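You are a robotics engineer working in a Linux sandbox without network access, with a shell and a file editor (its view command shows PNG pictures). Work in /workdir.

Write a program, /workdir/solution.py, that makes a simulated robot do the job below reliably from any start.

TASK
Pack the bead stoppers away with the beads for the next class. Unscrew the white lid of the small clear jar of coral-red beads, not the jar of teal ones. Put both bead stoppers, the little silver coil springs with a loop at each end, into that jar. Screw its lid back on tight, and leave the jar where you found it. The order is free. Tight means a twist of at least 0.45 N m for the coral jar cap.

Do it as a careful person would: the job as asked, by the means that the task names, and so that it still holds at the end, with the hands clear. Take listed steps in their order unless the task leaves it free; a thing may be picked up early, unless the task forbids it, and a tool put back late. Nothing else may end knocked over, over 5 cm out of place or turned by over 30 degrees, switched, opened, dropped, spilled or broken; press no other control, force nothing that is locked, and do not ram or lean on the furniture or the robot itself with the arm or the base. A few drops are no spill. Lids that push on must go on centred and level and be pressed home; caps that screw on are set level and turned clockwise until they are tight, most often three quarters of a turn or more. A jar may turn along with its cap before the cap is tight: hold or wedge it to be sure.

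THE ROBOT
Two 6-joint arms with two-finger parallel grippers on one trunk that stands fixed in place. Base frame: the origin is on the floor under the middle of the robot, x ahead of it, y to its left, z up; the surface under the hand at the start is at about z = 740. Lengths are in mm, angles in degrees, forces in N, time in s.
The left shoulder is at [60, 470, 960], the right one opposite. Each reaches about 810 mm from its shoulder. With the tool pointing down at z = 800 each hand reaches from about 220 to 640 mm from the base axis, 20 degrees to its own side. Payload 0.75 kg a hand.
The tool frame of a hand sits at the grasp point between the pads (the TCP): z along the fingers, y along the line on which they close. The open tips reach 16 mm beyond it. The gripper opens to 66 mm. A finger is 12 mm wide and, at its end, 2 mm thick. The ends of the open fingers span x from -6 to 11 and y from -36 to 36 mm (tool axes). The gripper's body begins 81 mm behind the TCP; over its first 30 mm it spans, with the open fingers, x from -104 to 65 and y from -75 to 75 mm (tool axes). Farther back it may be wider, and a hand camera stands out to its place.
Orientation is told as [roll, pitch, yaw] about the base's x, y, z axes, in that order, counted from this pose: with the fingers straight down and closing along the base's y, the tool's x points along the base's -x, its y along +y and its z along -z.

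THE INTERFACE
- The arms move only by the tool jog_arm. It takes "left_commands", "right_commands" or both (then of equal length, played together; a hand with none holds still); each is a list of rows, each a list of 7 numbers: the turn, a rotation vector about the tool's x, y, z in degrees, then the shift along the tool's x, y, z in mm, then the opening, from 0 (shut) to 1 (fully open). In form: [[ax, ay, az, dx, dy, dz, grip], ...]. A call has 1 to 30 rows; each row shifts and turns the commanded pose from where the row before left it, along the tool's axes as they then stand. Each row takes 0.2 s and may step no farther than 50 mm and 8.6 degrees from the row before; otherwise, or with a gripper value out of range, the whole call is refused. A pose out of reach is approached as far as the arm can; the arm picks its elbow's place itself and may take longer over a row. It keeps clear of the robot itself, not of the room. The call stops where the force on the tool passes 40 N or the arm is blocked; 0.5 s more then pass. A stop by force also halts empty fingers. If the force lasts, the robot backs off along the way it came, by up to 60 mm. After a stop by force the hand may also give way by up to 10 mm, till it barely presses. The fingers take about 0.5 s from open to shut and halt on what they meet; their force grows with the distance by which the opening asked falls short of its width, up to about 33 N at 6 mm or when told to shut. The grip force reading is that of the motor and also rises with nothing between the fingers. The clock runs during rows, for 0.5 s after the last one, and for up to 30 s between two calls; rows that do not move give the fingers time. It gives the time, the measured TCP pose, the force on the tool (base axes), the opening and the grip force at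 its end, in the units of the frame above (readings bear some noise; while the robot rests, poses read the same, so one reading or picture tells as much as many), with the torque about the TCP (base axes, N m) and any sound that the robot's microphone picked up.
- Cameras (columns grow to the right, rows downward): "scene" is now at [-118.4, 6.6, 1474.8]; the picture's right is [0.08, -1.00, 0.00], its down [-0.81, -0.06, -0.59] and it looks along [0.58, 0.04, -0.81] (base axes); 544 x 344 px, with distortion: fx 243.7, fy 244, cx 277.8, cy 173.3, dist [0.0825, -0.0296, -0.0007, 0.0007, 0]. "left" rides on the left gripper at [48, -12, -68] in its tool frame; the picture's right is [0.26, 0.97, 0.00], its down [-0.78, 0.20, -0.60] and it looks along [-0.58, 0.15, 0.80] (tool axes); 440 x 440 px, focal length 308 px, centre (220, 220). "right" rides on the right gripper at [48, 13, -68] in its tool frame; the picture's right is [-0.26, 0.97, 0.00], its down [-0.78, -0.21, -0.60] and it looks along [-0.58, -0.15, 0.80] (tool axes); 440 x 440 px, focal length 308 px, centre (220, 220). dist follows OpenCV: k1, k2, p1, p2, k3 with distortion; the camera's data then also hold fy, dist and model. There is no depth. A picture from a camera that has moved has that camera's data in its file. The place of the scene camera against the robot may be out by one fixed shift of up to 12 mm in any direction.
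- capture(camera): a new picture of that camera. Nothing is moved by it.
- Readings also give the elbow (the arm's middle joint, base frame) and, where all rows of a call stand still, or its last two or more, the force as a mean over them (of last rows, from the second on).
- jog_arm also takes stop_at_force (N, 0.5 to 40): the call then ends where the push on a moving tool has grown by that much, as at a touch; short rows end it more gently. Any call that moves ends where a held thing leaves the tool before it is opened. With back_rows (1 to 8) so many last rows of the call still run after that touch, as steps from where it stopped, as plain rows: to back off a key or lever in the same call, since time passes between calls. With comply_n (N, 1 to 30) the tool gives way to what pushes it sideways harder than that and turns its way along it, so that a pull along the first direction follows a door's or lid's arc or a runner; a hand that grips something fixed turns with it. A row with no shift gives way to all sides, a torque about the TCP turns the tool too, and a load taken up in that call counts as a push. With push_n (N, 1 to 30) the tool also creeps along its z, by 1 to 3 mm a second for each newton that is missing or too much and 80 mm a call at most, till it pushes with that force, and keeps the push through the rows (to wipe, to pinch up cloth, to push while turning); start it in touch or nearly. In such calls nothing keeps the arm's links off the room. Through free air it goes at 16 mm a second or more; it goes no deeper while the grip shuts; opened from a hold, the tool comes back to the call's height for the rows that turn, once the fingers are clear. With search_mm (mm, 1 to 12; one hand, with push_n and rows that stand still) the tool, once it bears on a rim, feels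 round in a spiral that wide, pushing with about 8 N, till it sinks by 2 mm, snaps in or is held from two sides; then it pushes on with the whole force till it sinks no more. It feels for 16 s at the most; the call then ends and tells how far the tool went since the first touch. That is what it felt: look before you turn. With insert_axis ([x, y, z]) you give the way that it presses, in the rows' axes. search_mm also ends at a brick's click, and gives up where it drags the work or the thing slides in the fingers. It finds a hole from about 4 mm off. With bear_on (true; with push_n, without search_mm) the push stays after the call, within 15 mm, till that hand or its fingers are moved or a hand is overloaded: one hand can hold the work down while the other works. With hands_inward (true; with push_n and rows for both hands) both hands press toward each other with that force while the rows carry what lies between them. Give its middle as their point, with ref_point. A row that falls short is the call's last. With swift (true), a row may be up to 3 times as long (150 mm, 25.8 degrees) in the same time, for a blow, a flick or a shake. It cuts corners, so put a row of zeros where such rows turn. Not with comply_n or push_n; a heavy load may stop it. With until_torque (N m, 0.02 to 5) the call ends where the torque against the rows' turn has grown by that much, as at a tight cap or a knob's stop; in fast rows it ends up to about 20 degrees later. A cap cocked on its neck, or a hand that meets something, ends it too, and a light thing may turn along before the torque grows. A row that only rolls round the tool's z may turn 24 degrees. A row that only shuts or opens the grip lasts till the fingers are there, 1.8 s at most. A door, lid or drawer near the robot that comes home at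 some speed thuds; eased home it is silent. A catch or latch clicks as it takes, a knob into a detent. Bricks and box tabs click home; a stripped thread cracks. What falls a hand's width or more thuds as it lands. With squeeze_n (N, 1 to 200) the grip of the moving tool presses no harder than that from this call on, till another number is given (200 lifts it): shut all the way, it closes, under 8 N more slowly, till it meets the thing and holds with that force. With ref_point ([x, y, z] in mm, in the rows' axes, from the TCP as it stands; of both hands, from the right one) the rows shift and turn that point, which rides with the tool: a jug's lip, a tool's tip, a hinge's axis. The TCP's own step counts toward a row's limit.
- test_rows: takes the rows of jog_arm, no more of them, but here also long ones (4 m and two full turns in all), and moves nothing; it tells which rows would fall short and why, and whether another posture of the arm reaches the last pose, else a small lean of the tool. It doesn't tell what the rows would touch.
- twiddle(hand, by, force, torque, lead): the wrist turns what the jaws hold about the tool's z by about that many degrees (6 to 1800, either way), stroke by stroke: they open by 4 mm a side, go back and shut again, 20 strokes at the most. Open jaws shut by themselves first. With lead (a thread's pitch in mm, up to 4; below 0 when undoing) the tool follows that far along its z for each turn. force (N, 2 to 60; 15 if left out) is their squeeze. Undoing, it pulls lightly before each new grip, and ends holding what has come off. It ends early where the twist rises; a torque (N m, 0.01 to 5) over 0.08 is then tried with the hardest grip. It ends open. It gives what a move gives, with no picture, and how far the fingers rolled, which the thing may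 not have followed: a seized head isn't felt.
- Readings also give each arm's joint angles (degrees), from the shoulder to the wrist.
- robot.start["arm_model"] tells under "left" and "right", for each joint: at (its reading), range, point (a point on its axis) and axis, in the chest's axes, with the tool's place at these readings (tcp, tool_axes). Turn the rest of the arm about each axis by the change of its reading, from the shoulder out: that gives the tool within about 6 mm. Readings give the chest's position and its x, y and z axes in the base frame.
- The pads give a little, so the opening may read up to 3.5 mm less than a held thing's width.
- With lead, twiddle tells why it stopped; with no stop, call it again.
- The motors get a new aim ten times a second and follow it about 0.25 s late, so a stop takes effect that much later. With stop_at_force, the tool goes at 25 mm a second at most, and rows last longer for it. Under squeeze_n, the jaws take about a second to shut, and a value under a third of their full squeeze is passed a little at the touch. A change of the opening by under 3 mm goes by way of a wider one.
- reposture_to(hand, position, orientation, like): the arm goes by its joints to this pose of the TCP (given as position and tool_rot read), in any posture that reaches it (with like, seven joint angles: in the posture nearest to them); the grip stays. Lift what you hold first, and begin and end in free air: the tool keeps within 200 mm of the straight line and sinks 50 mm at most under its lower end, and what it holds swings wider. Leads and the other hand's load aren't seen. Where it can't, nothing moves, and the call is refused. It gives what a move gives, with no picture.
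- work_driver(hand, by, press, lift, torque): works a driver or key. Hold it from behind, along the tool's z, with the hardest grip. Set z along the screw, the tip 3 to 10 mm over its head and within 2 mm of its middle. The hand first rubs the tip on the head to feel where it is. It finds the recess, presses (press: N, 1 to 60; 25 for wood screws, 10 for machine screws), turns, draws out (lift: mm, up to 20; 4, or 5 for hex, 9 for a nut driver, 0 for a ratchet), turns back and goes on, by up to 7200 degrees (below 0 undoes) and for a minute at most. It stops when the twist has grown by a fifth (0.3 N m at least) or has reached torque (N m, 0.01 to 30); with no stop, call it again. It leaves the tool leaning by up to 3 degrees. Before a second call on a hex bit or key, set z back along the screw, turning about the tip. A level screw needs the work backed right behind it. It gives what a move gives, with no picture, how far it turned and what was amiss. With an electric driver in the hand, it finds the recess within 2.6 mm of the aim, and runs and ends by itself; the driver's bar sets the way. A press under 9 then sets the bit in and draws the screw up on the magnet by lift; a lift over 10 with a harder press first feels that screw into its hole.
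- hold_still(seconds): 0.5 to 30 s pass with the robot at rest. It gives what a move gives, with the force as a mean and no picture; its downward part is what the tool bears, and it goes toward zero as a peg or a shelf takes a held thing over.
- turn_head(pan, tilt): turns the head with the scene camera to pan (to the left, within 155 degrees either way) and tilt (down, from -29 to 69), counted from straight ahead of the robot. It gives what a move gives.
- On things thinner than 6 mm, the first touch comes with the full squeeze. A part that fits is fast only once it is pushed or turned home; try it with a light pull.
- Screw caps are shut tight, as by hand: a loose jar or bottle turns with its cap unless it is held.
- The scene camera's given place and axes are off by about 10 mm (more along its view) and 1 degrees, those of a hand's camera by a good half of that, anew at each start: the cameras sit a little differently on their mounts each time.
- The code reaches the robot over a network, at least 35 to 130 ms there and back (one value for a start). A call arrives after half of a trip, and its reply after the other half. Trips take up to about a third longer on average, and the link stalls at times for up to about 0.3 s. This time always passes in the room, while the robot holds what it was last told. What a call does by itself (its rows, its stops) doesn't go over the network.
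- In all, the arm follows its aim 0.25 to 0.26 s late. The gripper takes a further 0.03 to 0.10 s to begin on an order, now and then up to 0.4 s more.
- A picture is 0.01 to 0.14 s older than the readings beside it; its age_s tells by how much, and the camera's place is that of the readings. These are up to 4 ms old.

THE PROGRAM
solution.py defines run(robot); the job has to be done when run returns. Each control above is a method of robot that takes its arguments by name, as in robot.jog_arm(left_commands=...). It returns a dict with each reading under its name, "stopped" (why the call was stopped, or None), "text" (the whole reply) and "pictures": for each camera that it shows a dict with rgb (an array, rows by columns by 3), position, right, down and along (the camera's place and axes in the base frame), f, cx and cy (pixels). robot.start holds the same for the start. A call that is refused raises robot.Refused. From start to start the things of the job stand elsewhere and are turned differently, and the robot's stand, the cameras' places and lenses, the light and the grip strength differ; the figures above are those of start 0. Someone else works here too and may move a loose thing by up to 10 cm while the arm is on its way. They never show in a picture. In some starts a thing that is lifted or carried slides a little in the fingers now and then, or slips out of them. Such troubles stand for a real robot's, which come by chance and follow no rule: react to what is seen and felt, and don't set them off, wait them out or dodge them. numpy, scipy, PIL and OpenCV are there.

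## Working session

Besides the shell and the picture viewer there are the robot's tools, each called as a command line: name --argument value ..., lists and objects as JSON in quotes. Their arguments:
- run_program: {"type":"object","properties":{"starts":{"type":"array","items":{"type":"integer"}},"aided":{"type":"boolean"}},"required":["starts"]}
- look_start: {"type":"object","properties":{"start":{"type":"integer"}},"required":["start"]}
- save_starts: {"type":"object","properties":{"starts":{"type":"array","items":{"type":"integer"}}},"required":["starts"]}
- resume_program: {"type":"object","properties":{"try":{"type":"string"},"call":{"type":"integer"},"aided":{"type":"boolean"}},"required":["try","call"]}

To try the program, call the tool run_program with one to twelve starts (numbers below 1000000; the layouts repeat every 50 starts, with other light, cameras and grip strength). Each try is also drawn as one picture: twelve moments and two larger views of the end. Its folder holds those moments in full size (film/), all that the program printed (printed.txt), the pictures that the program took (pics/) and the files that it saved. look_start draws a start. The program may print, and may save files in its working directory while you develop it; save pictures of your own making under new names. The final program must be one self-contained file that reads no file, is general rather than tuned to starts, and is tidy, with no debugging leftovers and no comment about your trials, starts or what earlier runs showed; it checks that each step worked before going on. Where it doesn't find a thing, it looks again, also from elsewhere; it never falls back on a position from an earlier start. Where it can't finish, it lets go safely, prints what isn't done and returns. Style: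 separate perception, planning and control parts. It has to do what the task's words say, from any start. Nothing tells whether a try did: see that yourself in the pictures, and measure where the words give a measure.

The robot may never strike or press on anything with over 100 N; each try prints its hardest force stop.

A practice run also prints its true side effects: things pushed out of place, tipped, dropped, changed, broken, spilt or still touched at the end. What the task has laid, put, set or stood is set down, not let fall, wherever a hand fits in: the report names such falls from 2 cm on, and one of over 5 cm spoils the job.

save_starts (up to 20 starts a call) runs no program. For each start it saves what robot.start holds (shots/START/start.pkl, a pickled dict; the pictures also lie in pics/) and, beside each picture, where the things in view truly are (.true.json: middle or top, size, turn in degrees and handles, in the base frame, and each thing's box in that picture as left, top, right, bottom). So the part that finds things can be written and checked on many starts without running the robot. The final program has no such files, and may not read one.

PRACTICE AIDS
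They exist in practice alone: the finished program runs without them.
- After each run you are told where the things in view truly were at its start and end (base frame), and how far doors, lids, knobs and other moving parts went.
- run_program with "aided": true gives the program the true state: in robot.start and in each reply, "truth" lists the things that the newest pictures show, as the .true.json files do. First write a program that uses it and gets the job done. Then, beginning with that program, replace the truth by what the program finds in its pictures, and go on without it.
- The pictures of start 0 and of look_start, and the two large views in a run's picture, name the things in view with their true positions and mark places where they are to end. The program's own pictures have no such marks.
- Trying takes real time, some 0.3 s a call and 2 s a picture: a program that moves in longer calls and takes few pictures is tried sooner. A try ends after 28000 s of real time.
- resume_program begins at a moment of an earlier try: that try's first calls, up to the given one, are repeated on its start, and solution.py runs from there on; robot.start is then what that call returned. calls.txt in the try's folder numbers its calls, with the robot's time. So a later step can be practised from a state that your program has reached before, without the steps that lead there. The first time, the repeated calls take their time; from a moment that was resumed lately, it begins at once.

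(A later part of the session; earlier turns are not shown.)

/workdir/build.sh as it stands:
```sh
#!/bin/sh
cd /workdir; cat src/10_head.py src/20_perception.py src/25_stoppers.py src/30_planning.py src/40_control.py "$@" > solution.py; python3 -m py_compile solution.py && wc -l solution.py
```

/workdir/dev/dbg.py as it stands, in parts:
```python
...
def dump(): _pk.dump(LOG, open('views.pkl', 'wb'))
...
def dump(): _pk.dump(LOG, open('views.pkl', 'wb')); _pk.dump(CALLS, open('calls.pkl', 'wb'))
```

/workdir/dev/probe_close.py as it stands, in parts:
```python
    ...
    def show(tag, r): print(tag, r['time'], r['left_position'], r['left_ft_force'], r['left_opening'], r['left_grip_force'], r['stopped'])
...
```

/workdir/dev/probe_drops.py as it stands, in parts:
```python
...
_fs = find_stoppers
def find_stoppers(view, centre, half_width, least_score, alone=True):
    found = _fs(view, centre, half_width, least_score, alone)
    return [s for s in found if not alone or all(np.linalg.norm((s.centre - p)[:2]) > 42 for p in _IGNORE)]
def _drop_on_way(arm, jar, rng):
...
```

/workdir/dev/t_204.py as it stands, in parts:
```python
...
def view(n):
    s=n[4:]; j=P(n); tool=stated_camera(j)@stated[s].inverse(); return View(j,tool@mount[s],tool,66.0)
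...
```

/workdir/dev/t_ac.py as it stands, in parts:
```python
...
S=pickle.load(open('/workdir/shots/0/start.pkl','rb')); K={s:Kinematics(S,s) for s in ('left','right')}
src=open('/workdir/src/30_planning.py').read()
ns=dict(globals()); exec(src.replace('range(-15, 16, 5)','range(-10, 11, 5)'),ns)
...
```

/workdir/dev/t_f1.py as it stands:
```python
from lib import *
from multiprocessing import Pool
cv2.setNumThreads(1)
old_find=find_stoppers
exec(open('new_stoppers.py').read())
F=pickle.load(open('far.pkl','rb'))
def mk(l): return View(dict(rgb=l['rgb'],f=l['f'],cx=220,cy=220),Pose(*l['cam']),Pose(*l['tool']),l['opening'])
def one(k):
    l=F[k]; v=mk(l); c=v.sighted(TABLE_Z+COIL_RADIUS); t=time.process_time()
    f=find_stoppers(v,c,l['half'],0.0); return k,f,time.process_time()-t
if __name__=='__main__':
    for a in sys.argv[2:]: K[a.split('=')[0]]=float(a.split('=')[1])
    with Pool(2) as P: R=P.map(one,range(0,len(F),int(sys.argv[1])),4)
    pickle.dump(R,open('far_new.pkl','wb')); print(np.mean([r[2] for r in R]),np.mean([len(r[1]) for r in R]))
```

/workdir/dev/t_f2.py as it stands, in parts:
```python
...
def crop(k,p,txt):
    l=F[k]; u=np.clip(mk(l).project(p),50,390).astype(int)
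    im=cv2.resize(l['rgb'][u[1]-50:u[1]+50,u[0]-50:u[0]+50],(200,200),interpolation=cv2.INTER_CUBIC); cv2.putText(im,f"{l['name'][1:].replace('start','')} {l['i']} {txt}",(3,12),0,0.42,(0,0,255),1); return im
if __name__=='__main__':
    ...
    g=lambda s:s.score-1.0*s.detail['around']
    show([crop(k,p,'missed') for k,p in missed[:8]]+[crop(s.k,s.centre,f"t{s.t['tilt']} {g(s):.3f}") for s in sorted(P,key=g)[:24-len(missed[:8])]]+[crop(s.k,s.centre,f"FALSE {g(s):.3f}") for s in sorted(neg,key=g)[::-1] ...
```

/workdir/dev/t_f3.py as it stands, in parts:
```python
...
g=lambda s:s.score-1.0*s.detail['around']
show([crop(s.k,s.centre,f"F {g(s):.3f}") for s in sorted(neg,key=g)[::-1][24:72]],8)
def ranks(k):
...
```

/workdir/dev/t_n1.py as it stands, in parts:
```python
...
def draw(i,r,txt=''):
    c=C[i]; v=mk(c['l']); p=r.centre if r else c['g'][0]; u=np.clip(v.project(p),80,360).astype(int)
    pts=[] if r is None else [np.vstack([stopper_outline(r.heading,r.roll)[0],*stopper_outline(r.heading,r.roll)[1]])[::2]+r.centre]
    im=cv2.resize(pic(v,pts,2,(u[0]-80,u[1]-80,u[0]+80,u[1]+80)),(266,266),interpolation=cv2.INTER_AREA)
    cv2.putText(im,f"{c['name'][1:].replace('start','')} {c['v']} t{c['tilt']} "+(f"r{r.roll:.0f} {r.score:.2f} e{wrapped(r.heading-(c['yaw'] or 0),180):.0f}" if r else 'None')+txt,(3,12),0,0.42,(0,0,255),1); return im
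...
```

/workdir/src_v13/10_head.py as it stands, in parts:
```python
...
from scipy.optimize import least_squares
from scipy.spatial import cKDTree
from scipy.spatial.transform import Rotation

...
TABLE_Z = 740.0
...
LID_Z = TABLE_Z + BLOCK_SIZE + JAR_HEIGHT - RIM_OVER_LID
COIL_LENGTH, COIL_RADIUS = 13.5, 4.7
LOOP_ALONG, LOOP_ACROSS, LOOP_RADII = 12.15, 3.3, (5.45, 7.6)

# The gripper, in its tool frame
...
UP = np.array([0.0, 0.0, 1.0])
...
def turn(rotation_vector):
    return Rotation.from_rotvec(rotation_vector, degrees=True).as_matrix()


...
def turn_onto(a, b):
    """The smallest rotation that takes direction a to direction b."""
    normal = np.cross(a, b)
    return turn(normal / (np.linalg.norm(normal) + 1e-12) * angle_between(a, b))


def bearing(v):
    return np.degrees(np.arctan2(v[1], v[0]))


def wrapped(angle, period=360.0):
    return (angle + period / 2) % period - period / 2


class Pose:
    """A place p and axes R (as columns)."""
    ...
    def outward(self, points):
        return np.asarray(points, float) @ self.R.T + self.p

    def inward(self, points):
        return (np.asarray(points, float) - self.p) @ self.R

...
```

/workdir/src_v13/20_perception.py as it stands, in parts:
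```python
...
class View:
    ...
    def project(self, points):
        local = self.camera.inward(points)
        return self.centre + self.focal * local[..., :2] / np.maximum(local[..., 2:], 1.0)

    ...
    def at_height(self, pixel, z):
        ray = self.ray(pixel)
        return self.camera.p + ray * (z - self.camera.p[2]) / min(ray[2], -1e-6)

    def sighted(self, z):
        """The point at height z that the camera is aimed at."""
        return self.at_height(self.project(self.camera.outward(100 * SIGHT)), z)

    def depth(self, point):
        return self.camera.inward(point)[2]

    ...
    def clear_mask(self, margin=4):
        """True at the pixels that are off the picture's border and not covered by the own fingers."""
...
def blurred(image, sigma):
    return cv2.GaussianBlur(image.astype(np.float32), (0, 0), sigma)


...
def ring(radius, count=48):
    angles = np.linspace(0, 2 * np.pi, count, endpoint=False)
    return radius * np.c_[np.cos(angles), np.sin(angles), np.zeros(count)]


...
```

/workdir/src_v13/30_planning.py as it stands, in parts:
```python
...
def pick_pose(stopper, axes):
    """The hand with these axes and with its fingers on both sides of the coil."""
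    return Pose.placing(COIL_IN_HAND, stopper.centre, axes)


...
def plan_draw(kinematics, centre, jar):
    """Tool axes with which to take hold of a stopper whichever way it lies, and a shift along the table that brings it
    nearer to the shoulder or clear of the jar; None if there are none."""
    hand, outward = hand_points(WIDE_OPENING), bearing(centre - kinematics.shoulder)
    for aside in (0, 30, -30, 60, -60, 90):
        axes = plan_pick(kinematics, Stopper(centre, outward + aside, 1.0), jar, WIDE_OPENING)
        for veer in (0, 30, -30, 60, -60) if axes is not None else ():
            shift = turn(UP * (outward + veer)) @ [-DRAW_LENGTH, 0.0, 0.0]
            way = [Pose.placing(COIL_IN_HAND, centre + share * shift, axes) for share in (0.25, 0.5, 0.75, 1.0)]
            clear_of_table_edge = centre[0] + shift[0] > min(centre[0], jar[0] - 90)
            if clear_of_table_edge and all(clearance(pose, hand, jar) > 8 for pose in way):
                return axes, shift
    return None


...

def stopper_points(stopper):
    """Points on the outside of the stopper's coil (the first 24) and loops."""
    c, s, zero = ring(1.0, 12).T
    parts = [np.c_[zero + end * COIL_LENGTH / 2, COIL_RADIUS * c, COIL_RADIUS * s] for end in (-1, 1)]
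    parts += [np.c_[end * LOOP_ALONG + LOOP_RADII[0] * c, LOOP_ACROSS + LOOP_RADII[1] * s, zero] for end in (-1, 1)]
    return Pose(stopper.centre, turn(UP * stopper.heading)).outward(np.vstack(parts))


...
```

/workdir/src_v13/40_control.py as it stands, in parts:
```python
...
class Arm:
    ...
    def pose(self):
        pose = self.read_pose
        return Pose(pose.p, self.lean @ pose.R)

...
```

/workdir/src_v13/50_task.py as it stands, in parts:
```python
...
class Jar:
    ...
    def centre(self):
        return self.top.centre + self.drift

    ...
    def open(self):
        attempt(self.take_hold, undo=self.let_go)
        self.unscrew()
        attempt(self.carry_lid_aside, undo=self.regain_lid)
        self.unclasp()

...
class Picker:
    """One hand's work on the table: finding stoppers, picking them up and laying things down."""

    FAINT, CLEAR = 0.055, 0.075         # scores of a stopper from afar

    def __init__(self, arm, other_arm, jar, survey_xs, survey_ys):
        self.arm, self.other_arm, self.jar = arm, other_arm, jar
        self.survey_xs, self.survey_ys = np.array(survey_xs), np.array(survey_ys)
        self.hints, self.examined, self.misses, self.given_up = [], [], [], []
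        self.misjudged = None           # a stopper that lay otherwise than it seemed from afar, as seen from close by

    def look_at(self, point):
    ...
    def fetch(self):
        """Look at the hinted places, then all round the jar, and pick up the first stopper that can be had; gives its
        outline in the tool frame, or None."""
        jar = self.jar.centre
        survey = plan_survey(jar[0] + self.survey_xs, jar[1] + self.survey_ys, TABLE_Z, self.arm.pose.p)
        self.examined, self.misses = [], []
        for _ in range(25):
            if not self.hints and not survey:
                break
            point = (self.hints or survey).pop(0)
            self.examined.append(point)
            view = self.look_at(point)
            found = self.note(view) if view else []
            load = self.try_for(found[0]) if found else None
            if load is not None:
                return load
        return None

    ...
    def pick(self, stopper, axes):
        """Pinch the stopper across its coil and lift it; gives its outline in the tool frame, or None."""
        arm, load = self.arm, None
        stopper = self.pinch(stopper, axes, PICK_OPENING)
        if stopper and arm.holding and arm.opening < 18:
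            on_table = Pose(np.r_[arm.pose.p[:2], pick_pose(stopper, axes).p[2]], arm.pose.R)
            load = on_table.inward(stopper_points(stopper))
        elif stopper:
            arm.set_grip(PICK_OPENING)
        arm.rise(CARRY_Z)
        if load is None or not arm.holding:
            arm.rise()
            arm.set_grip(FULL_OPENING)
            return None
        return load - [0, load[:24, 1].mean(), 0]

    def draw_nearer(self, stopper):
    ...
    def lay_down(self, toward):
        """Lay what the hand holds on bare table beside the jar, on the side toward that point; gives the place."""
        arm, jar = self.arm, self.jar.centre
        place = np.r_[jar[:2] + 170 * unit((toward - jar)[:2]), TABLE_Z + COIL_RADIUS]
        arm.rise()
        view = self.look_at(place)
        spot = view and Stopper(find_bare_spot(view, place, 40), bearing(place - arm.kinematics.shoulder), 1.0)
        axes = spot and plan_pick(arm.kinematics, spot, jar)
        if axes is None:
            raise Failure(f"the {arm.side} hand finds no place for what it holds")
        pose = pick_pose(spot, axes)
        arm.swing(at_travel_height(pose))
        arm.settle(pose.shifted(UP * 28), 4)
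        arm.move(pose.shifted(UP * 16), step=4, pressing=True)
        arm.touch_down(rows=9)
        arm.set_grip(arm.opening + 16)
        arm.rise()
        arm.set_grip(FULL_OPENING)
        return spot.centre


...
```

```bash
cd /workdir && cat > src/25_stoppers.py <<'EOF'


# --- The stoppers ----------------------------------------------------------------------------------------------------

RESTING_ROLLS = (15.0, 105.0, 195.0, 242.0)     # about the coil's axis: the loops lie level, stand up or slant down
COMPASS = ring(1.0, 24)[:, :2]


class Stopper:
    """The middle of a stopper's coil, the bearing of its axis, how well the picture fits it, and its roll."""

    def __init__(self, centre, heading, score=0.0, roll=RESTING_ROLLS[0]):
        self.centre, self.heading, self.score, self.roll = np.array(centre, float), heading, score, roll


@functools.lru_cache(maxsize=1000)
def stopper_outline(heading, roll):
    """Points round both ends of the coil and along each of the two loops, from the coil's middle."""
    c, s, zero = ring(1.0, 36).T
    coil = [np.c_[zero + end * COIL_LENGTH / 2, COIL_RADIUS * c, COIL_RADIUS * s] for end in (-1, 1)]
    loops = [np.c_[LOOP_RADII[0] * c, LOOP_RADII[1] * s, zero] + LOOP_MIDDLE * [end, 1, 1] for end in (-1, 1)]
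    axes = turn(UP * heading) @ turn([roll, 0.0, 0.0])
    return np.vstack(coil) @ axes.T, np.array(loops) @ axes.T


def hull_radii(spots):
    """How far the convex hull of these spots reaches from the origin in each direction of the compass."""
    return 1 / (COMPASS @ COMPASS.T / (spots @ COMPASS.T).max(0)).max(1)[:, None]


def square_of_shifts(half_width, count):
    return np.array(list(itertools.product(np.linspace(-half_width, half_width, count), repeat=2)))


class Patch:
    """A square of the picture, spread at pitch mm a pixel on a plane through centre that is level or else faces the
    camera. Its maps tell how much each spot looks like a coil, like wire, and like anything but bare wood."""

    def __init__(self, view, centre, half_width, pitch, level=False):
        self.sight, self.pitch, self.middle = centre - view.camera.p, pitch, int(half_width / pitch)
        self.plane = Pose(centre, np.eye(3) if level else turn_onto(UP, -self.sight))
        rows, columns = np.mgrid[-self.middle:self.middle + 1, -self.middle:self.middle + 1] * pitch
        self.off_centre = np.maximum(np.abs(rows), np.abs(columns))
        self.points = self.plane.outward(np.stack([columns, rows, 0 * rows], -1))
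        pixels = view.project(self.points).astype(np.float32)
        clear = cv2.remap(view.clear_mask(2).astype(np.uint8), pixels, None, cv2.INTER_NEAREST) > 0
        clear &= view.camera.inward(self.points)[..., 2] > 30
        rgb = cv2.remap(view.rgb, pixels, None, cv2.INTER_LINEAR, borderMode=cv2.BORDER_REPLICATE)
        rgb[~clear] = np.median(rgb[clear], 0) if clear.any() else 0
        wood, nearby = (cv2.medianBlur(rgb.astype(np.uint8), 2 * int(radius / pitch) + 1) + 5.0 for radius in (14, 2.5))
        ratio = (rgb + 5) / wood
        dark, metal = 1 - ratio[..., 0], ratio[..., 2] - ratio[..., 0]
        thin = np.abs(1 - (rgb[..., 0] + 5) / nearby[..., 0])
        wire = np.minimum(np.maximum(metal, -0.05) + 0.5 * thin, 0.25) * clear
        self.coil = blurred((np.clip(dark, -0.1, 0.7) + 0.7 * np.clip(metal, -0.05, 0.4)) * clear, 0.8 / pitch)
        self.wire = blurred(wire, 0.5 / pitch) - blurred(wire, 2.0 / pitch)
        self.clutter = np.where(clear, np.clip(np.abs(dark) + np.abs(metal) - 0.08, 0, 0.4), 0.2).astype(np.float32)
        self.on_wood = clear & (wood[..., 0] > 1.08 * wood[..., 2]) & (wood[..., 0] > 80)

    def blobs(self, half_width, count, clutter_weight):
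        """The places within half_width of the centre that look most like a coil."""
        coil, wide_coil, clutter = (blurred(image, sigma / self.pitch) for image, sigma in
                                    ((self.coil, 2.4), (self.coil, 8), (self.clutter, 14)))
        likeness = (coil - wide_coil - clutter_weight * clutter) * (self.on_wood & (self.off_centre <= half_width))
        places = []
        while len(places) < count and likeness.max() > 0.05:
            places.append(self.points[np.unravel_index(likeness.argmax(), likeness.shape)])
            likeness[np.linalg.norm(self.points - places[-1], axis=2) < 11] = 0
        return places

    def spots(self, offsets):
        """Where points at these offsets from the centre show in the patch."""
        local = offsets @ self.plane.R
        return local[..., :2] / (1 - local[..., 2:] / np.linalg.norm(self.sight))

    def read(self, image, spots, shifts):
        """A map's values at these spots (rows) for each of these shifts (columns)."""
        pixels = self.middle + (spots[:, None] + shifts) / self.pitch
        return cv2.remap(image, pixels.astype(np.float32), None, cv2.INTER_LINEAR)

    def scores(self, heading, roll, size, shifts):
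        """How well a stopper fits at each shift, if it looks size times as large as it would at the centre: its coil
        has to stand out on all sides, and both loops have to show where neither the coil nor the table hides them."""
        coil, loops = stopper_outline(heading, roll)
        coil = self.spots(size * coil)
        radii = hull_radii(coil)
        contrast = sum(weight * self.read(self.coil, COMPASS * radius, shifts) for weight, radius in
                       ((0.6, radii - 1.2), (0.4, radii / 2), (-1.0, radii + 2.2)))
        sides, wires = contrast.reshape(6, 4, -1).mean(1), []
        for loop in loops:
            wire = self.spots(size * loop)
            beyond_coil = (wire @ COMPASS.T - (coil @ COMPASS.T).max(0)).max(1) > 1.2
            lengths = np.linalg.norm(wire - np.roll(wire, 1, 0), axis=1) * (beyond_coil & (loop[:, 2] > -6.2))
            total = lengths.sum() + 1e-6
            wires.append(lengths @ self.read(self.wire, wire, shifts) / np.sqrt(total * max(total, 20.0)))
        coil_score, wire_score = ((np.mean(parts, 0) + np.min(parts, 0)) / 2 for parts in (sides, wires))
        return np.sqrt(np.maximum(coil_score, 0) * np.maximum(wire_score + 0.01, 0))

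    def clutter_around(self, heading, roll, size, shift):
        coil, loops = stopper_outline(heading, roll)
        radii = hull_radii(self.spots(size * np.vstack([coil, *loops])))
        return np.mean([self.read(self.clutter, COMPASS * (radii + gap), shift) for gap in (3, 5, 7)])


def fit_stopper(view, place, close):
    """The stopper that best fits the picture about that place. In a close picture its size tells how far off it is;
    from afar, it has to have bare table around it."""
    patch = Patch(view, place, 44, 0.4 if close else 0.7)

    def fit(heading, roll, size, shifts):
        height = view.camera.p[2] + patch.sight[2] / size - TABLE_Z - 2 * COIL_RADIUS
        scores = patch.scores(heading, roll, size, shifts) / (1 + (height / 45) ** 2)
        return scores.max(), heading, roll, size, tuple(shifts[scores.argmax()])

    sizes, shifts = (0.88, 0.96, 1.04, 1.13) if close else (1.02,), square_of_shifts(4.2, 13)
    best = max(fit(*choice, shifts) for choice in itertools.product(np.arange(0, 360, 7.5), RESTING_ROLLS, sizes))
    for fineness in (1.0, 0.4) if close else (1.0,):
        _, heading, roll, size, shift = best
        best = max(fit(heading + 4 * fineness * a, roll, size * (1 + 0.04 * fineness * b),
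                       shift + square_of_shifts(1.5 * fineness, 7)) for a in (-1, 0, 1) for b in range(-2, 3))
    score, heading, roll, size, shift = best
    pixel = view.project(patch.plane.outward([*shift, 0.0]))
    if close:
        z = np.clip(view.camera.p[2] + patch.sight[2] / size, TABLE_Z + COIL_RADIUS, TABLE_Z + 25)
        return Stopper(view.at_height(pixel, z), heading, score, roll)
    return Stopper(view.at_height(pixel, place[2]), heading, score - patch.clutter_around(*best[1:]), roll)


def find_stoppers(view, centre, half_width, least_score):
    """The stoppers that lie in a square about centre, at its height; the clearest first."""
    places = Patch(view, centre, half_width + 25, 1.0, level=True).blobs(half_width, 9, clutter_weight=1.0)
    found = []
    for stopper in sorted((fit_stopper(view, place, close=False) for place in places), key=lambda s: -s.score):
        if stopper.score > least_score and all(np.linalg.norm(stopper.centre - other.centre) > 22 for other in found):
            found.append(stopper)
    return found


def track_stopper(view, guess, spread):
    """The stopper near the guess in a close picture, and rather one that lies as guessed; None if there is none."""
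    def merit(stopper):
        return stopper.score * (2 - min(abs(wrapped(stopper.heading - guess.heading, 180)) / 30, 1))

    places = Patch(view, guess.centre, spread + 25, 0.7).blobs(spread + 3, 3, clutter_weight=0.0)
    found = [fit_stopper(view, place, close=True) for place in places]
    return max((stopper for stopper in found if stopper.score > 0.065), key=merit, default=None)


def find_bare_spot(view, centre, half_width):
    """The point of a square about centre that has the most bare table around it and is near the centre."""
    patch = Patch(view, centre, half_width + 40, 2.0, level=True)
    clutter = cv2.blur(np.where(patch.on_wood, patch.clutter, 0.4).astype(np.float32), (41, 41))
    cost = clutter + 1e-4 * np.linalg.norm(patch.points - centre, axis=2)
    cost[patch.off_centre > half_width] = np.inf
    return patch.points[np.unravel_index(cost.argmin(), cost.shape)]
EOF
python3 - <<'EOF'
import re
def sub(f,a,b):
    s=open(f).read(); assert s.count(a)==1,(f,a,s.count(a)); open(f,'w').write(s.replace(a,b))
sub('src/10_head.py','''COIL_LENGTH, COIL_RADIUS = 13.5, 4.7
LOOP_ALONG, LOOP_ACROSS, LOOP_RADII = 12.15, 3.3, (5.45, 7.6)
''','''COIL_LENGTH, COIL_RADIUS = 12.5, 4.6
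LOOP_MIDDLE, LOOP_RADII = np.array([12.15, 3.0, -2.35]), (5.45, 7.6)    # from the coil's middle, x along its axis
''')
sub('src/10_head.py','from scipy.spatial import cKDTree\n','')
sub('src/30_planning.py','''def stopper_points(stopper):
    """Points on the outside of the stopper's coil (the first 24) and loops."""
    c, s, zero = ring(1.0, 12).T
    parts = [np.c_[zero + end * COIL_LENGTH / 2, COIL_RADIUS * c, COIL_RADIUS * s] for end in (-1, 1)]
    parts += [np.c_[end * LOOP_ALONG + LOOP_RADII[0] * c, LOOP_ACROSS + LOOP_RADII[1] * s, zero] for end in (-1, 1)]
    return Pose(stopper.centre, turn(UP * stopper.heading)).outward(np.vstack(parts))
''','''def load_in_hand(hand, stopper):
    """Points on the outside of a stopper, in the frame of the hand that has pinched its coil and thereby centred it."""
    coil, loops = stopper_outline(stopper.heading, stopper.roll)
    return np.vstack([coil, *loops]) @ hand.R + hand.inward(stopper.centre) * [1, 0, 1]
''')
sub('src/30_planning.py','Stopper(centre, outward + aside, 1.0)','Stopper(centre, outward + aside)')
sub('src/50_task.py','''            on_table = Pose(np.r_[arm.pose.p[:2], pick_pose(stopper, axes).p[2]], arm.pose.R)
            load = on_table.inward(stopper_points(stopper))
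''','''            load = load_in_hand(Pose([*arm.pose.p[:2], pick_pose(stopper, axes).p[2]], arm.pose.R), stopper)
''')
sub('src/50_task.py','        return load - [0, load[:24, 1].mean(), 0]\n','        return load\n')
sub('src/50_task.py','bearing(place - arm.kinematics.shoulder), 1.0)','bearing(place - arm.kinematics.shoulder))')
sub('src/50_task.py','FAINT, CLEAR = 0.055, 0.075 ','FAINT, CLEAR = 0.048, 0.065 ')
EOF
grep -n "cKDTree\|stopper_points\|LOOP_A\|TopView" src/*.py dev/dbg.py dev/trace.py dev/probe_drops.py; cat dev/trace.py dev/dbg.py
```

```text
import functools as _ft, traceback as _tb
_RIG = []
_ri = Rig.__init__
def _rinit(self, robot): _ri(self, robot); _RIG.append(self)
Rig.__init__ = _rinit
def _short(r):
    if isinstance(r, Lid): return f"lid{r.centre} ax{r.axis[:2]*57.3} s{r.support:.2f}"
    if isinstance(r, Stopper): return f"st{r.centre} h{r.heading} s{r.score:.2f}"
    if isinstance(r, View): return ''
    if isinstance(r, (tuple, list)): return ' '.join(_short(x) for x in r)
    if isinstance(r, np.ndarray): return str(r) if r.size <= 3 else f"mid{r[:24].mean(0)}"
    return f"{r:.2f}" if isinstance(r, (float, np.floating)) else str(r)
_F = open('trace.txt', 'w')
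def note(*a): print(*a, file=_F, flush=True)
def _wrap(name, fn):
    @_ft.wraps(fn)
    def w(*a, **k):
        rig = _RIG[0]
        try: r = fn(*a, **k)
        except Failure as e:
            if not getattr(e, 'told', 0): e.told = 1; note(f"{rig.reading['time']:.0f}", name, 'RAISED', e, f"v{len(LOG)-1}", trs(rig))
            raise
        note(f"{rig.reading['time']:.0f}", name, '' if r is None else _short(r), f"op {rig.reading['left_opening']}/{rig.reading['right_opening']} v{len(LOG)-1}", f"drift{a[0].drift}" if name == 'inspect' else '',
             trs(rig) if name in ('inspect', 'lid_over_seat', 'hold_closed', 'pick', 'lid_in_hand') else '')
        return r
    return w
for _c in (Jar, Picker, Job):
    for _n, _f in list(vars(_c).items()):
        if callable(_f) and _n not in ('__init__', 'holds_stopper', 'guesses', 'search', 'look_at', 'undone', 'unclasp', 'let_go', 'let_go_of_lid', 'home_in'): setattr(_c, _n, _wrap(_n, _f))
see_lid = _wrap('see_lid', see_lid); changed_area = _wrap('metal', changed_area)
_settle = Arm.settle
def _s(self, target, within=1.2, *a, **k):
    t, n = self.rig.reading['time'], len(CALLS); r = _settle(self, target, within, *a, **k)
    note(f"   {self.side[0]} settle<{within} n{len(CALLS)-n} miss{self.pose.p-target.p} q{self.joints[1:3]}", '' if r else 'FAILED'); return r
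Arm.settle = _s
_play = Arm.play
_OP = {}
def _p(self, rows, **o):
    r = _play(self, rows, **o); R = self.rig.reading
    if r: note(f"   !! {self.side} {R['time']} {r[:90]} F{self.read('ft_force')} T{self.read('ft_torque')} q{self.joints}")
    if len(rows) == 1 and rows[0][2] and abs(rows[0][2]) < 1.01: note('   twist', self.read('ft_torque')[2], round(self.joints[5], 1))
    for s in ('left', 'right'):
        g = self.grip if s == self.side else _OP.get(s, (1, 0))[0]
        if s in _OP and _OP[s][0] == g == 0 and abs(_OP[s][1] - R[s + '_opening']) > 0.6: note(f"   ## {s} opening {_OP[s][1]} -> {R[s + '_opening']} at {R['time']} pos {R[s + '_position']}")
        _OP[s] = (g, R[s + '_opening'])
    snd = [l for l in R['text'].split('\n') if _re.search('sound|thud|click|crack|heard|microphone', l)]
    if snd: note('   ## sound', R['time'], snd)
    return r
Arm.play = _p
_rp = Arm.reposture
def _r(self, joints):
    t = self.rig.reading['time']; q = self.joints; _rp(self, joints); note(f"   {'!!' if np.abs(self.joints - q).max() > 1.2 else ''} reposture {self.side} {t} -> {self.rig.reading['time']} moved {self.joints - q}")
Arm.reposture = _r
_low = plan_low_way
def plan_low_way(k, j, t, jar):
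    r = _low(k, j, t, jar); note('   low way', 'NONE' if r is None else f'{len(r)} rows clearance {min(clearance(k.forward(q), hand_points(PICK_OPENING), jar) for q in r):.0f}', k.forward(j).p); return r
_track = track_stopper
def track_stopper(view, guess, spread):
    r = _track(view, guess, spread); note('   track', _short(r), r and view.tool.inward(r.centre), f"v{len(LOG)-1}"); return r
_run = run
def run(robot):
    try: _run(robot)
    finally: dump()


import pickle as _pk, re as _re
np.set_printoptions(suppress=True, linewidth=220, precision=1)
LOG = []
def say(*a): print(*a)
def tr(rig, name): return [t for t in rig.reading.get('truth', []) if t['name'] == name]
def trs(rig):
    return ' '.join(f"{n[-7:]}{t['centre']}y{t['yaw']:.0f}t{t['tilt']}".replace('.0', '') for n in ('coral bead jar', 'coral jar cap', 'spring bead stopper') for t in tr(rig, n))
_look = Arm.look
def _logged_look(self):
    v = _look(self)
    LOG.append(dict(side=self.side, rgb=v.rgb.astype(np.uint8), cam=(v.camera.p, v.camera.R), tool=(v.tool.p, v.tool.R), opening=v.opening,
                    f=v.focal[0], truth=self.rig.reading.get('truth'), time=self.rig.reading['time'], lean=self.lean))
    return v
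Arm.look = _logged_look
def dump(): _pk.dump(LOG, open('views.pkl', 'wb'))
CALLS=[]
_call=Rig.call
def _logged_call(self,control,**a):
    r=_call(self,control,**a)
    if control!='capture': CALLS.append(dict(control=control,args=a,reply={k:v for k,v in r.items() if k not in('pictures','truth')}))
    return r
Rig.call=_logged_call
def dump(): _pk.dump(LOG, open('views.pkl', 'wb')); _pk.dump(CALLS, open('calls.pkl', 'wb'))
```

```bash
cd /workdir/dev && sed -e "/new_stoppers.py/d" -e "/K\[a.split/d" t_n1.py > t_n4.py && sed -e "/new_stoppers.py/d" -e "/K\[a.split/d" -e "s/far_new.pkl/far_14.pkl/" t_f1.py > t_f5.py && time python3 t_n4.py some
```

```text
flat 114 none 0 head [2.8 5.6 6.7 7. ] >15: 0 old [ 3.  33.9 90. ] 19 score [ 6.7 12.2 14.4 17.2] rolls [95, 0, 19, 0]
   vs old [ 0.5 -0.1 -2.2] [3.3 1.7 8.5] z [744.6 744.6 750.6 755.1 760.5]
90 35 none 0 head [ 1.4  3.8 21.  55.9] >15: 1 old [ 4.  59.8 75.7] 6 score [10.4 10.5 10.6 12.9] rolls [0, 34, 0, 1]
   vs old [ 0.7 -0.6 -0.1] [4.7 1.7 7.8] z [744.6 744.6 744.6 752.6 754.1]
133 67 none 0 head [ 3.1  5.8  9.4 28.5] >15: 1 old [ 3.  10.2 90. ] 5 score [ 9.9 10.3 10.8 12.9] rolls [0, 20, 4, 43]
   vs old [ 2.8 -1.  -4.6] [ 7.9  1.6 12.4] z [744.6 744.6 748.9 756.7 759.3]
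absent [None, None, None, None, None, None, None] time 1.4193333161345292
real	2m46.310s
user	5m16.138s
sys	0m2.585s
```

```bash
cd /workdir && python3 - <<'EOF'
s=open('dev/probe_drops.py').read()
s=s.replace('''def find_stoppers(view, centre, half_width, least_score, alone=True):
    found = _fs(view, centre, half_width, least_score, alone)
    return [s for s in found if not alone or all(''','''def find_stoppers(view, centre, half_width, least_score):
    found = _fs(view, centre, half_width, least_score)
    return [s for s in found if all(''')
open('dev/probe_drops.py','w').write(s)
s=open('dev/trace.py').read()
s=s.replace('''f"st{r.centre} h{r.heading} s{r.score:.2f}"''','''f"st{r.centre} h{r.heading:.0f} r{r.roll:.0f} s{r.score:.3f}"''').replace("r[:24].mean(0)","r[:72].mean(0)")
open('dev/trace.py','w').write(s)
EOF
cd dev && time python3 t_f5.py 1
```

```text
1.733166211019433 3.3392226148409896
real	8m24.174s
user	16m14.307s
sys	0m8.579s
```

```bash
cd /workdir/dev && cat > t_f6.py <<'EOF'
from t_f5 import *
R=pickle.load(open('far_14.pkl','rb'))
def label(R):
    pos,neg,missed=[],[],[]
    for k,f,_ in R:
        l=F[k]; v=mk(l); c=v.sighted(744.7); used=set()
        for t in l['truth']:
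            p=np.array(t['centre']); q=v.at_height(v.project(p),744.7); u=v.project(p)
            near=sorted([j for j,s in enumerate(f) if np.linalg.norm((s.centre-q)[:2])<48 and j not in used],key=lambda j:-f[j].score)[:1]; used|=set(near)
            if p[2]>752: continue
            plain=np.abs(p-c).max()<l['half']-30 and u.min()>25 and u.max()<415 and v.clear_mask(14)[int(u[1]),int(u[0])] and v.depth(p)<360
            if near: f[near[0]].t=t; f[near[0]].k=k; f[near[0]].plain=plain; pos.append(f[near[0]])
            elif plain: missed.append((k,p))
        for j,s in enumerate(f):
            if j not in used: s.k=k; neg.append(s)
    return pos,neg,missed
def crop(k,p,txt):
    l=F[k]; u=np.clip(mk(l).project(p),50,390).astype(int)
    im=cv2.resize(l['rgb'][u[1]-50:u[1]+50,u[0]-50:u[0]+50],(170,170),interpolation=cv2.INTER_CUBIC); cv2.putText(im,f"{l['name'][1:].replace('start','')} {l['i']} {txt}",(3,12),0,0.40,(0,0,255),1); return im
pos,neg,missed=label(R); P=[s for s in pos if s.plain]; print(len(pos),len(P),len(neg),len(missed))
p=np.array([s.score for s in P]); n=np.sort([s.score for s in neg])[::-1]
print('pos',np.percentile(p*100,[1,2,5,10,50]),(p<0.065).sum(),(p<0.048).sum(),'neg',n[[0,2,5,10,20,50]]*100,(n>0.065).sum(),(n>0.048).sum())
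h=np.array([abs(wrapped(s.heading-s.t['yaw'],180)) for s in P if s.score>0.065]); print('heading',np.percentile(h,[50,90,97,99,100]))
g=lambda s:s.score
show([crop(k,p,'missed') for k,p in missed[:16]]+[crop(s.k,s.centre,f"t{s.t['tilt']} {g(s):.3f}") for s in sorted(P,key=g)[:24-len(missed[:16])]]+[crop(s.k,s.centre,f"F {g(s):.3f}") for s in sorted(neg,key=g)[::-1][:24]],8)
EOF
python3 t_f6.py
```

```text
655 460 1232 4
pos [ 5.   6.9  8.   9.9 13.9] 9 4 neg [10.7  5.8  5.5  5.2  4.9  4.4] 2 27
heading [ 1.5  4.5 27.8 38.5 81. ]
```

View /workdir/pics/m.png

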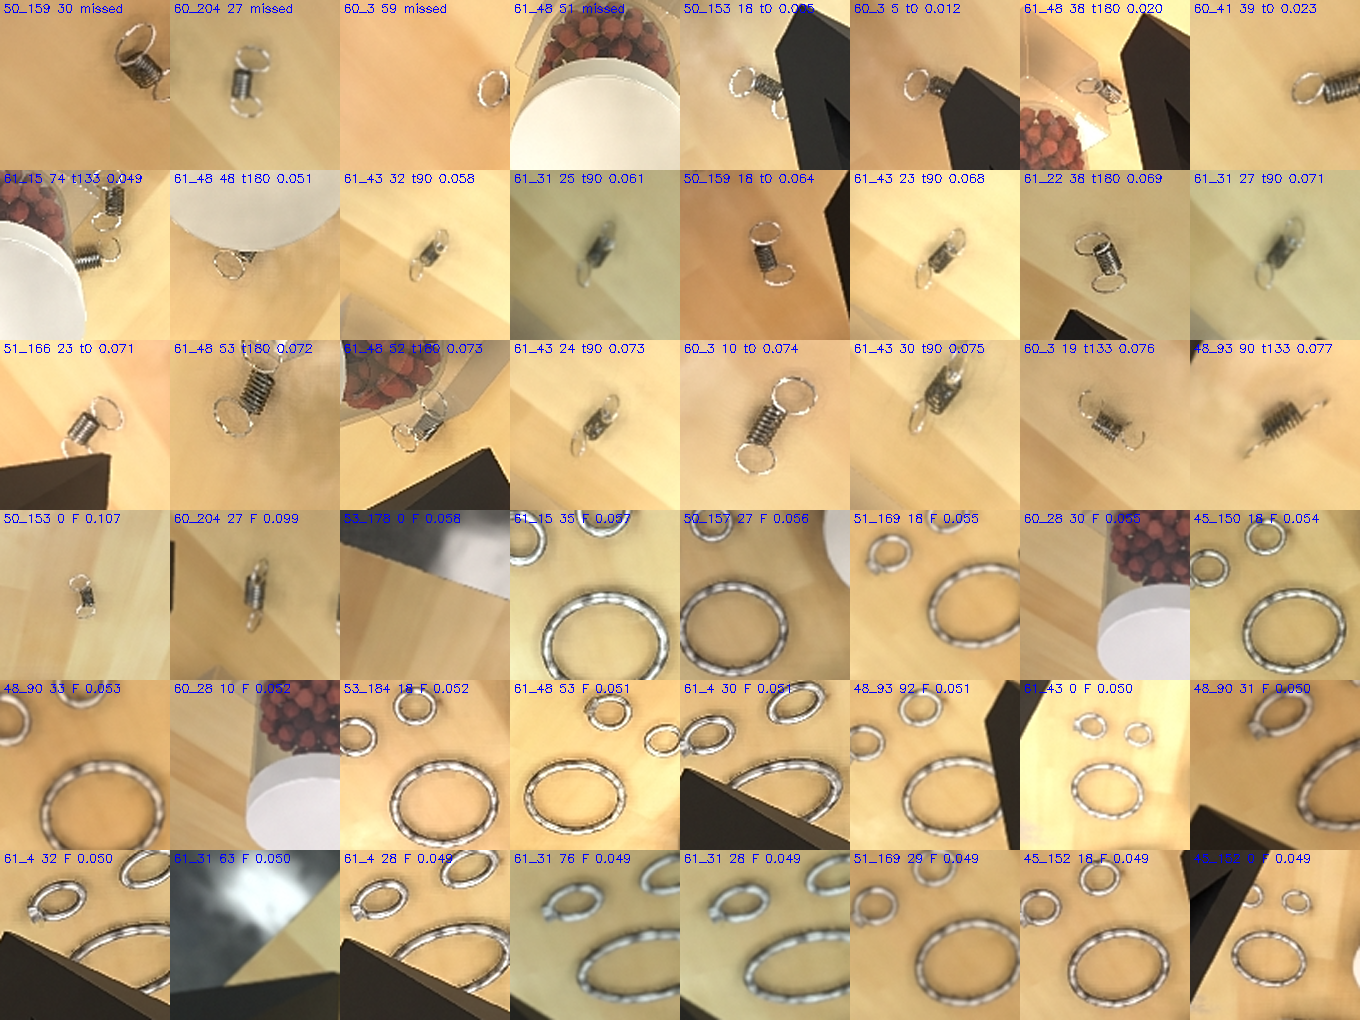

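```bash
cd /workdir/dev && cat > t_n5.py <<'EOF'
from t_n4 import *
def neg(i):
    c=C[i]; v=mk(c['l']); g=c['g'][0]
    ref=c['old'][0] if c['old'] else g
    pl=[p for p in Patch(v,g,130,0.7).blobs(105,6,0.0) if np.linalg.norm(p-ref)>32]
    pl=[v.at_height(v.project(p),ref[2]) for p in pl]
    return [(i,fit_stopper(v,p,True)) for p in pl[:2] if v.depth(p)<230]
if __name__=='__main__':
    ids=[i for i,c in enumerate(C) if c['spread']==35][::2]; print(len(ids))
    with Pool(2) as P: R=sum(P.map(neg,ids,4),[])
    R.sort(key=lambda x:-x[1].score); pickle.dump(R,open('close_neg.pkl','wb')); print(len(R),[round(float(r.score),3) for i,r in R[:80]])
    show([draw(i,r) for i,r in [x for x in R if x[1].score<0.125][:24]],6)
EOF
time python3 t_n5.py
```

```text
176
275 [0.207, 0.204, 0.202, 0.195, 0.193, 0.192, 0.19, 0.189, 0.187, 0.18, 0.176, 0.176, 0.175, 0.175, 0.173, 0.173, 0.171, 0.169, 0.169, 0.168, 0.167, 0.167, 0.165, 0.165, 0.162, 0.16, 0.16, 0.158, 0.157, 0.153, 0.151, 0.15, 0.147, 0.147, 0.146, 0.136, 0.134, 0.133, 0.132, 0.131, 0.131, 0.128, 0.125, 0.119, 0.118, 0.116, 0.115, 0.114, 0.113, 0.113, 0.111, 0.11, 0.11, 0.109, 0.107, 0.105, 0.105, 0.104, 0.104, 0.102, 0.102, 0.101, 0.101, 0.101, 0.101, 0.1, 0.1, 0.1, 0.099, 0.098, 0.098, 0.098, 0.097, 0.097, 0.097, 0.096, 0.095, 0.095, 0.093, 0.093]
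real	2m11.216s
user	3m57.463s
sys	0m3.433s
```

View /workdir/pics/m.png

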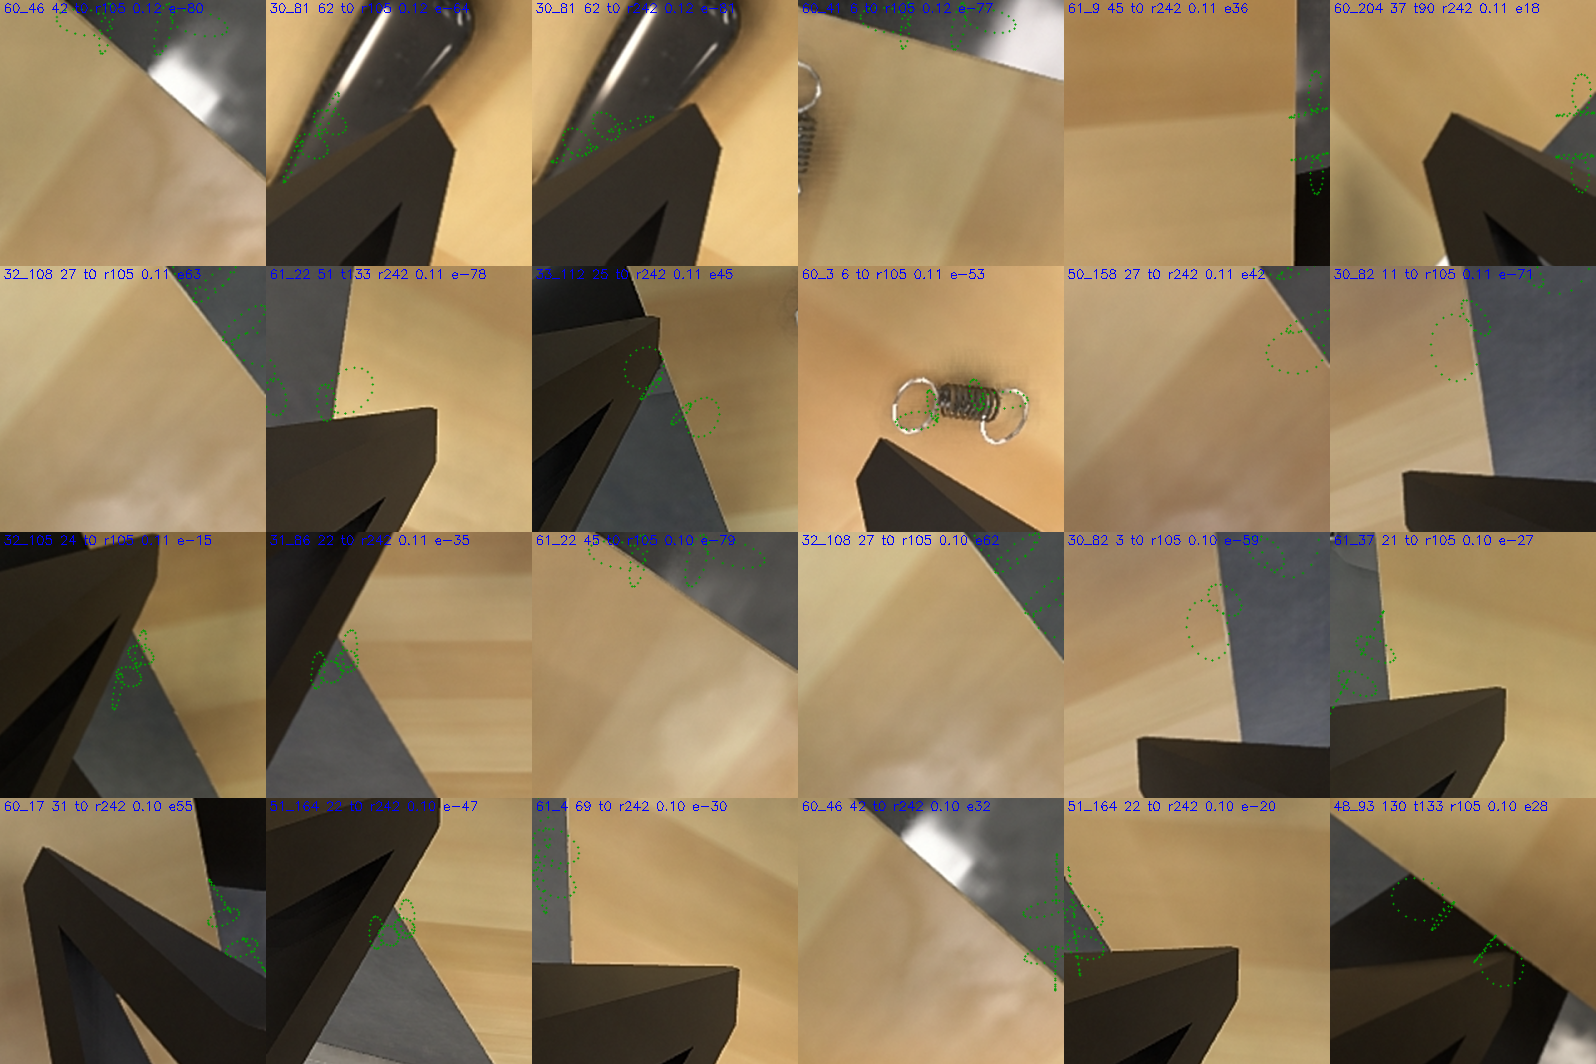

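```bash
cd /workdir/dev && cat > t_n6.py <<'EOF'
from t_n4 import *
def feats(a):
    i,r=a; v=mk(C[i]['l']); p=Patch(v,r.centre,44,0.4)
    px=v.project(p.points).astype(np.float32)
    clear=(cv2.remap(v.clear_mask(2).astype(np.uint8),px,None,cv2.INTER_NEAREST)>0)
    coil,loops=stopper_outline(r.heading,r.roll); radii=hull_radii(p.spots(np.vstack([coil,*loops]))); rc=hull_radii(p.spots(coil))
    ar=lambda im,rad=radii,gaps=(3,5,7):np.mean([p.read(im.astype(np.float32),COMPASS*(rad+g),(0,0)) for g in gaps])
    return dict(i=i,r=r,score=r.score,hid=ar(~clear),cl=ar(p.clutter*clear),off=ar(~p.on_wood&clear),hidc=ar(~clear,rc,(-2,0,2)))
if __name__=='__main__':
    pos=[(i,r) for i,_,r in pickle.load(open('close_new.pkl','rb')) if r]
    neg=[x for x in pickle.load(open('close_neg.pkl','rb')) if x[1].score>0.05]
    with Pool(2) as P: A=P.map(feats,pos,4); B=P.map(feats,neg,4)
    pickle.dump((A,B),open('close_feats.pkl','wb'))
    for k in ('score','hid','cl','off','hidc'): print(k,np.percentile([a[k]*100 for a in A],[0,5,50,90,95,99,100]),np.percentile([a[k]*100 for a in B if a['score']<0.125],[0,5,25,50,90,100]))
EOF
python3 t_n6.py
```

```text
score [ 6.7 10.6 15.3 19.5 20.4 21.2 23. ] [ 5.1  5.6  6.8  7.8 10.3 11.9]
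hid [ 0.   0.   0.3 15.3 16.9 20.8 32.6] [ 0.   0.   1.7 38.8 61.1 70.2]
cl [ 0.   0.6  2.2  5.4  6.7  9.6 11.7] [ 0.   0.2  1.7  4.7  9.5 15.1]
off [ 0.   0.   0.   0.   0.   0.  17.4] [ 0.   0.   0.   0.  26.9 60. ]
hidc [ 0.   0.   0.   0.   0.   5.6 11.4] [ 0.   0.   0.  14.7 29.9 54.2]
```

```bash
cd /workdir/dev && cat > t_n7.py <<'EOF'
from t_n4 import *
A,B=pickle.load(open('close_feats.pkl','rb'))
B=[b for b in B if not (b['score']>0.11 and b['off']==0 and b['hidc']<0.12 and b['hid']<0.4)]
print(len(A),len(B))
out=[]
for w in itertools.product((0,0.05,0.1,0.15,0.2),(0,0.25,0.5,0.75),(0,0.1,0.2,0.4),(0,0.1,0.2)):
    g=lambda a:a['score']-w[0]*a['hid']-w[1]*a['cl']-w[2]*a['off']-w[3]*a['hidc']
    p=np.sort([g(a) for a in A]); n=np.sort([g(a) for a in B])[::-1]
    out.append((p[3]-n[3],w,p[[0,1,3,10]]*100,n[[0,1,3,10]]*100))
for o in sorted(out,key=lambda o:-o[0])[:12]: print(o)
for o in out:
    if o[1] in ((0.1,0.5,0,0),(0.1,0.5,0.2,0),(0.05,0.25,0.1,0),(0.1,0.25,0.1,0),(0.1,0,0.1,0)): print(o)
w=(0.1,0.25,0.1,0)
show([draw(a['i'],a['r'],f" {g(a):.3f}") for a in sorted(A,key=g)[:12]]+[draw(a['i'],a['r'],f" {g(a):.3f}") for a in sorted(B,key=g)[::-1][:12]],6)
EOF
python3 t_n7.py
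```

```text
216 166
(np.float64(0.008597280747416045), (0.05, 0, 0.1, 0.2), array([ 4.2,  9.7, 10.1, 10.5]), array([10.9,  9.8,  9.3,  8.2]))
(np.float64(0.008597280747416045), (0.05, 0, 0.2, 0.2), array([ 2.4,  9.7, 10.1, 10.5]), array([10.9,  9.8,  9.3,  8.2]))
(np.float64(0.008597280747416045), (0.05, 0, 0.4, 0.2), array([-1.1,  9.7, 10.1, 10.5]), array([10.9,  9.8,  9.3,  8.2]))
(np.float64(0.006640912983507927), (0.05, 0, 0, 0.2), array([ 5.9,  9.7, 10.1, 10.5]), array([10.9,  9.8,  9.5,  8.5]))
(np.float64(0.006640912983507927), (0.05, 0, 0.2, 0.1), array([ 2.4,  9.7, 10.1, 10.5]), array([10.9, 10.7,  9.5,  8.7]))
(np.float64(0.006640912983507927), (0.05, 0, 0.4, 0.1), array([-1.1,  9.7, 10.1, 10.5]), array([10.9, 10.7,  9.5,  8.7]))
(np.float64(0.006376714233583006), (0.1, 0, 0.1, 0.1), array([ 3.3,  9.2,  9.7, 10.2]), array([10.8,  9.8,  9.1,  8.2]))
(np.float64(0.006376714233583006), (0.1, 0, 0.1, 0.2), array([ 3.3,  9.2,  9.7, 10.1]), array([10.8,  9.8,  9.1,  8. ]))
(np.float64(0.006376714233583006), (0.1, 0, 0.2, 0.1), array([ 1.6,  9.2,  9.7, 10.2]), array([10.8,  9.8,  9.1,  8.2]))
(np.float64(0.006376714233583006), (0.1, 0, 0.2, 0.2), array([ 1.6,  9.2,  9.7, 10.1]), array([10.8,  9.8,  9.1,  8. ]))
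(np.float64(0.006376714233583006), (0.1, 0, 0.4, 0.1), array([-1.9,  9.2,  9.7, 10.2]), array([10.8,  9.8,  9.1,  8.2]))
(np.float64(0.006376714233583006), (0.1, 0, 0.4, 0.2), array([-1.9,  9.2,  9.7, 10.1]), array([10.8,  9.8,  9.1,  8. ]))
(np.float64(-0.01434483841022724), (0.05, 0.25, 0.1, 0), array([3.2, 8.1, 8.2, 9.3]), array([12.8, 10.5,  9.6,  8.4]))
(np.float64(-0.0013075747333489568), (0.1, 0, 0.1, 0), array([ 3.3,  9.2,  9.7, 10.2]), array([11. , 10.8,  9.8,  8.7]))
(np.float64(-0.0033316973312121773), (0.1, 0.25, 0.1, 0), array([2.4, 7.5, 7.9, 9.1]), array([10.8,  9.5,  8.3,  7.1]))
(np.float64(-0.016313382462454618), (0.1, 0.5, 0, 0), array([3.2, 5.6, 5.8, 7.9]), array([10.6,  8.2,  7.4,  6.7]))
(np.float64(-0.016006296499985098), (0.1, 0.5, 0.2, 0), array([-0.3,  5.6,  5.8,  7.9]), array([10.6,  8.2,  7.4,  6.3]))
```

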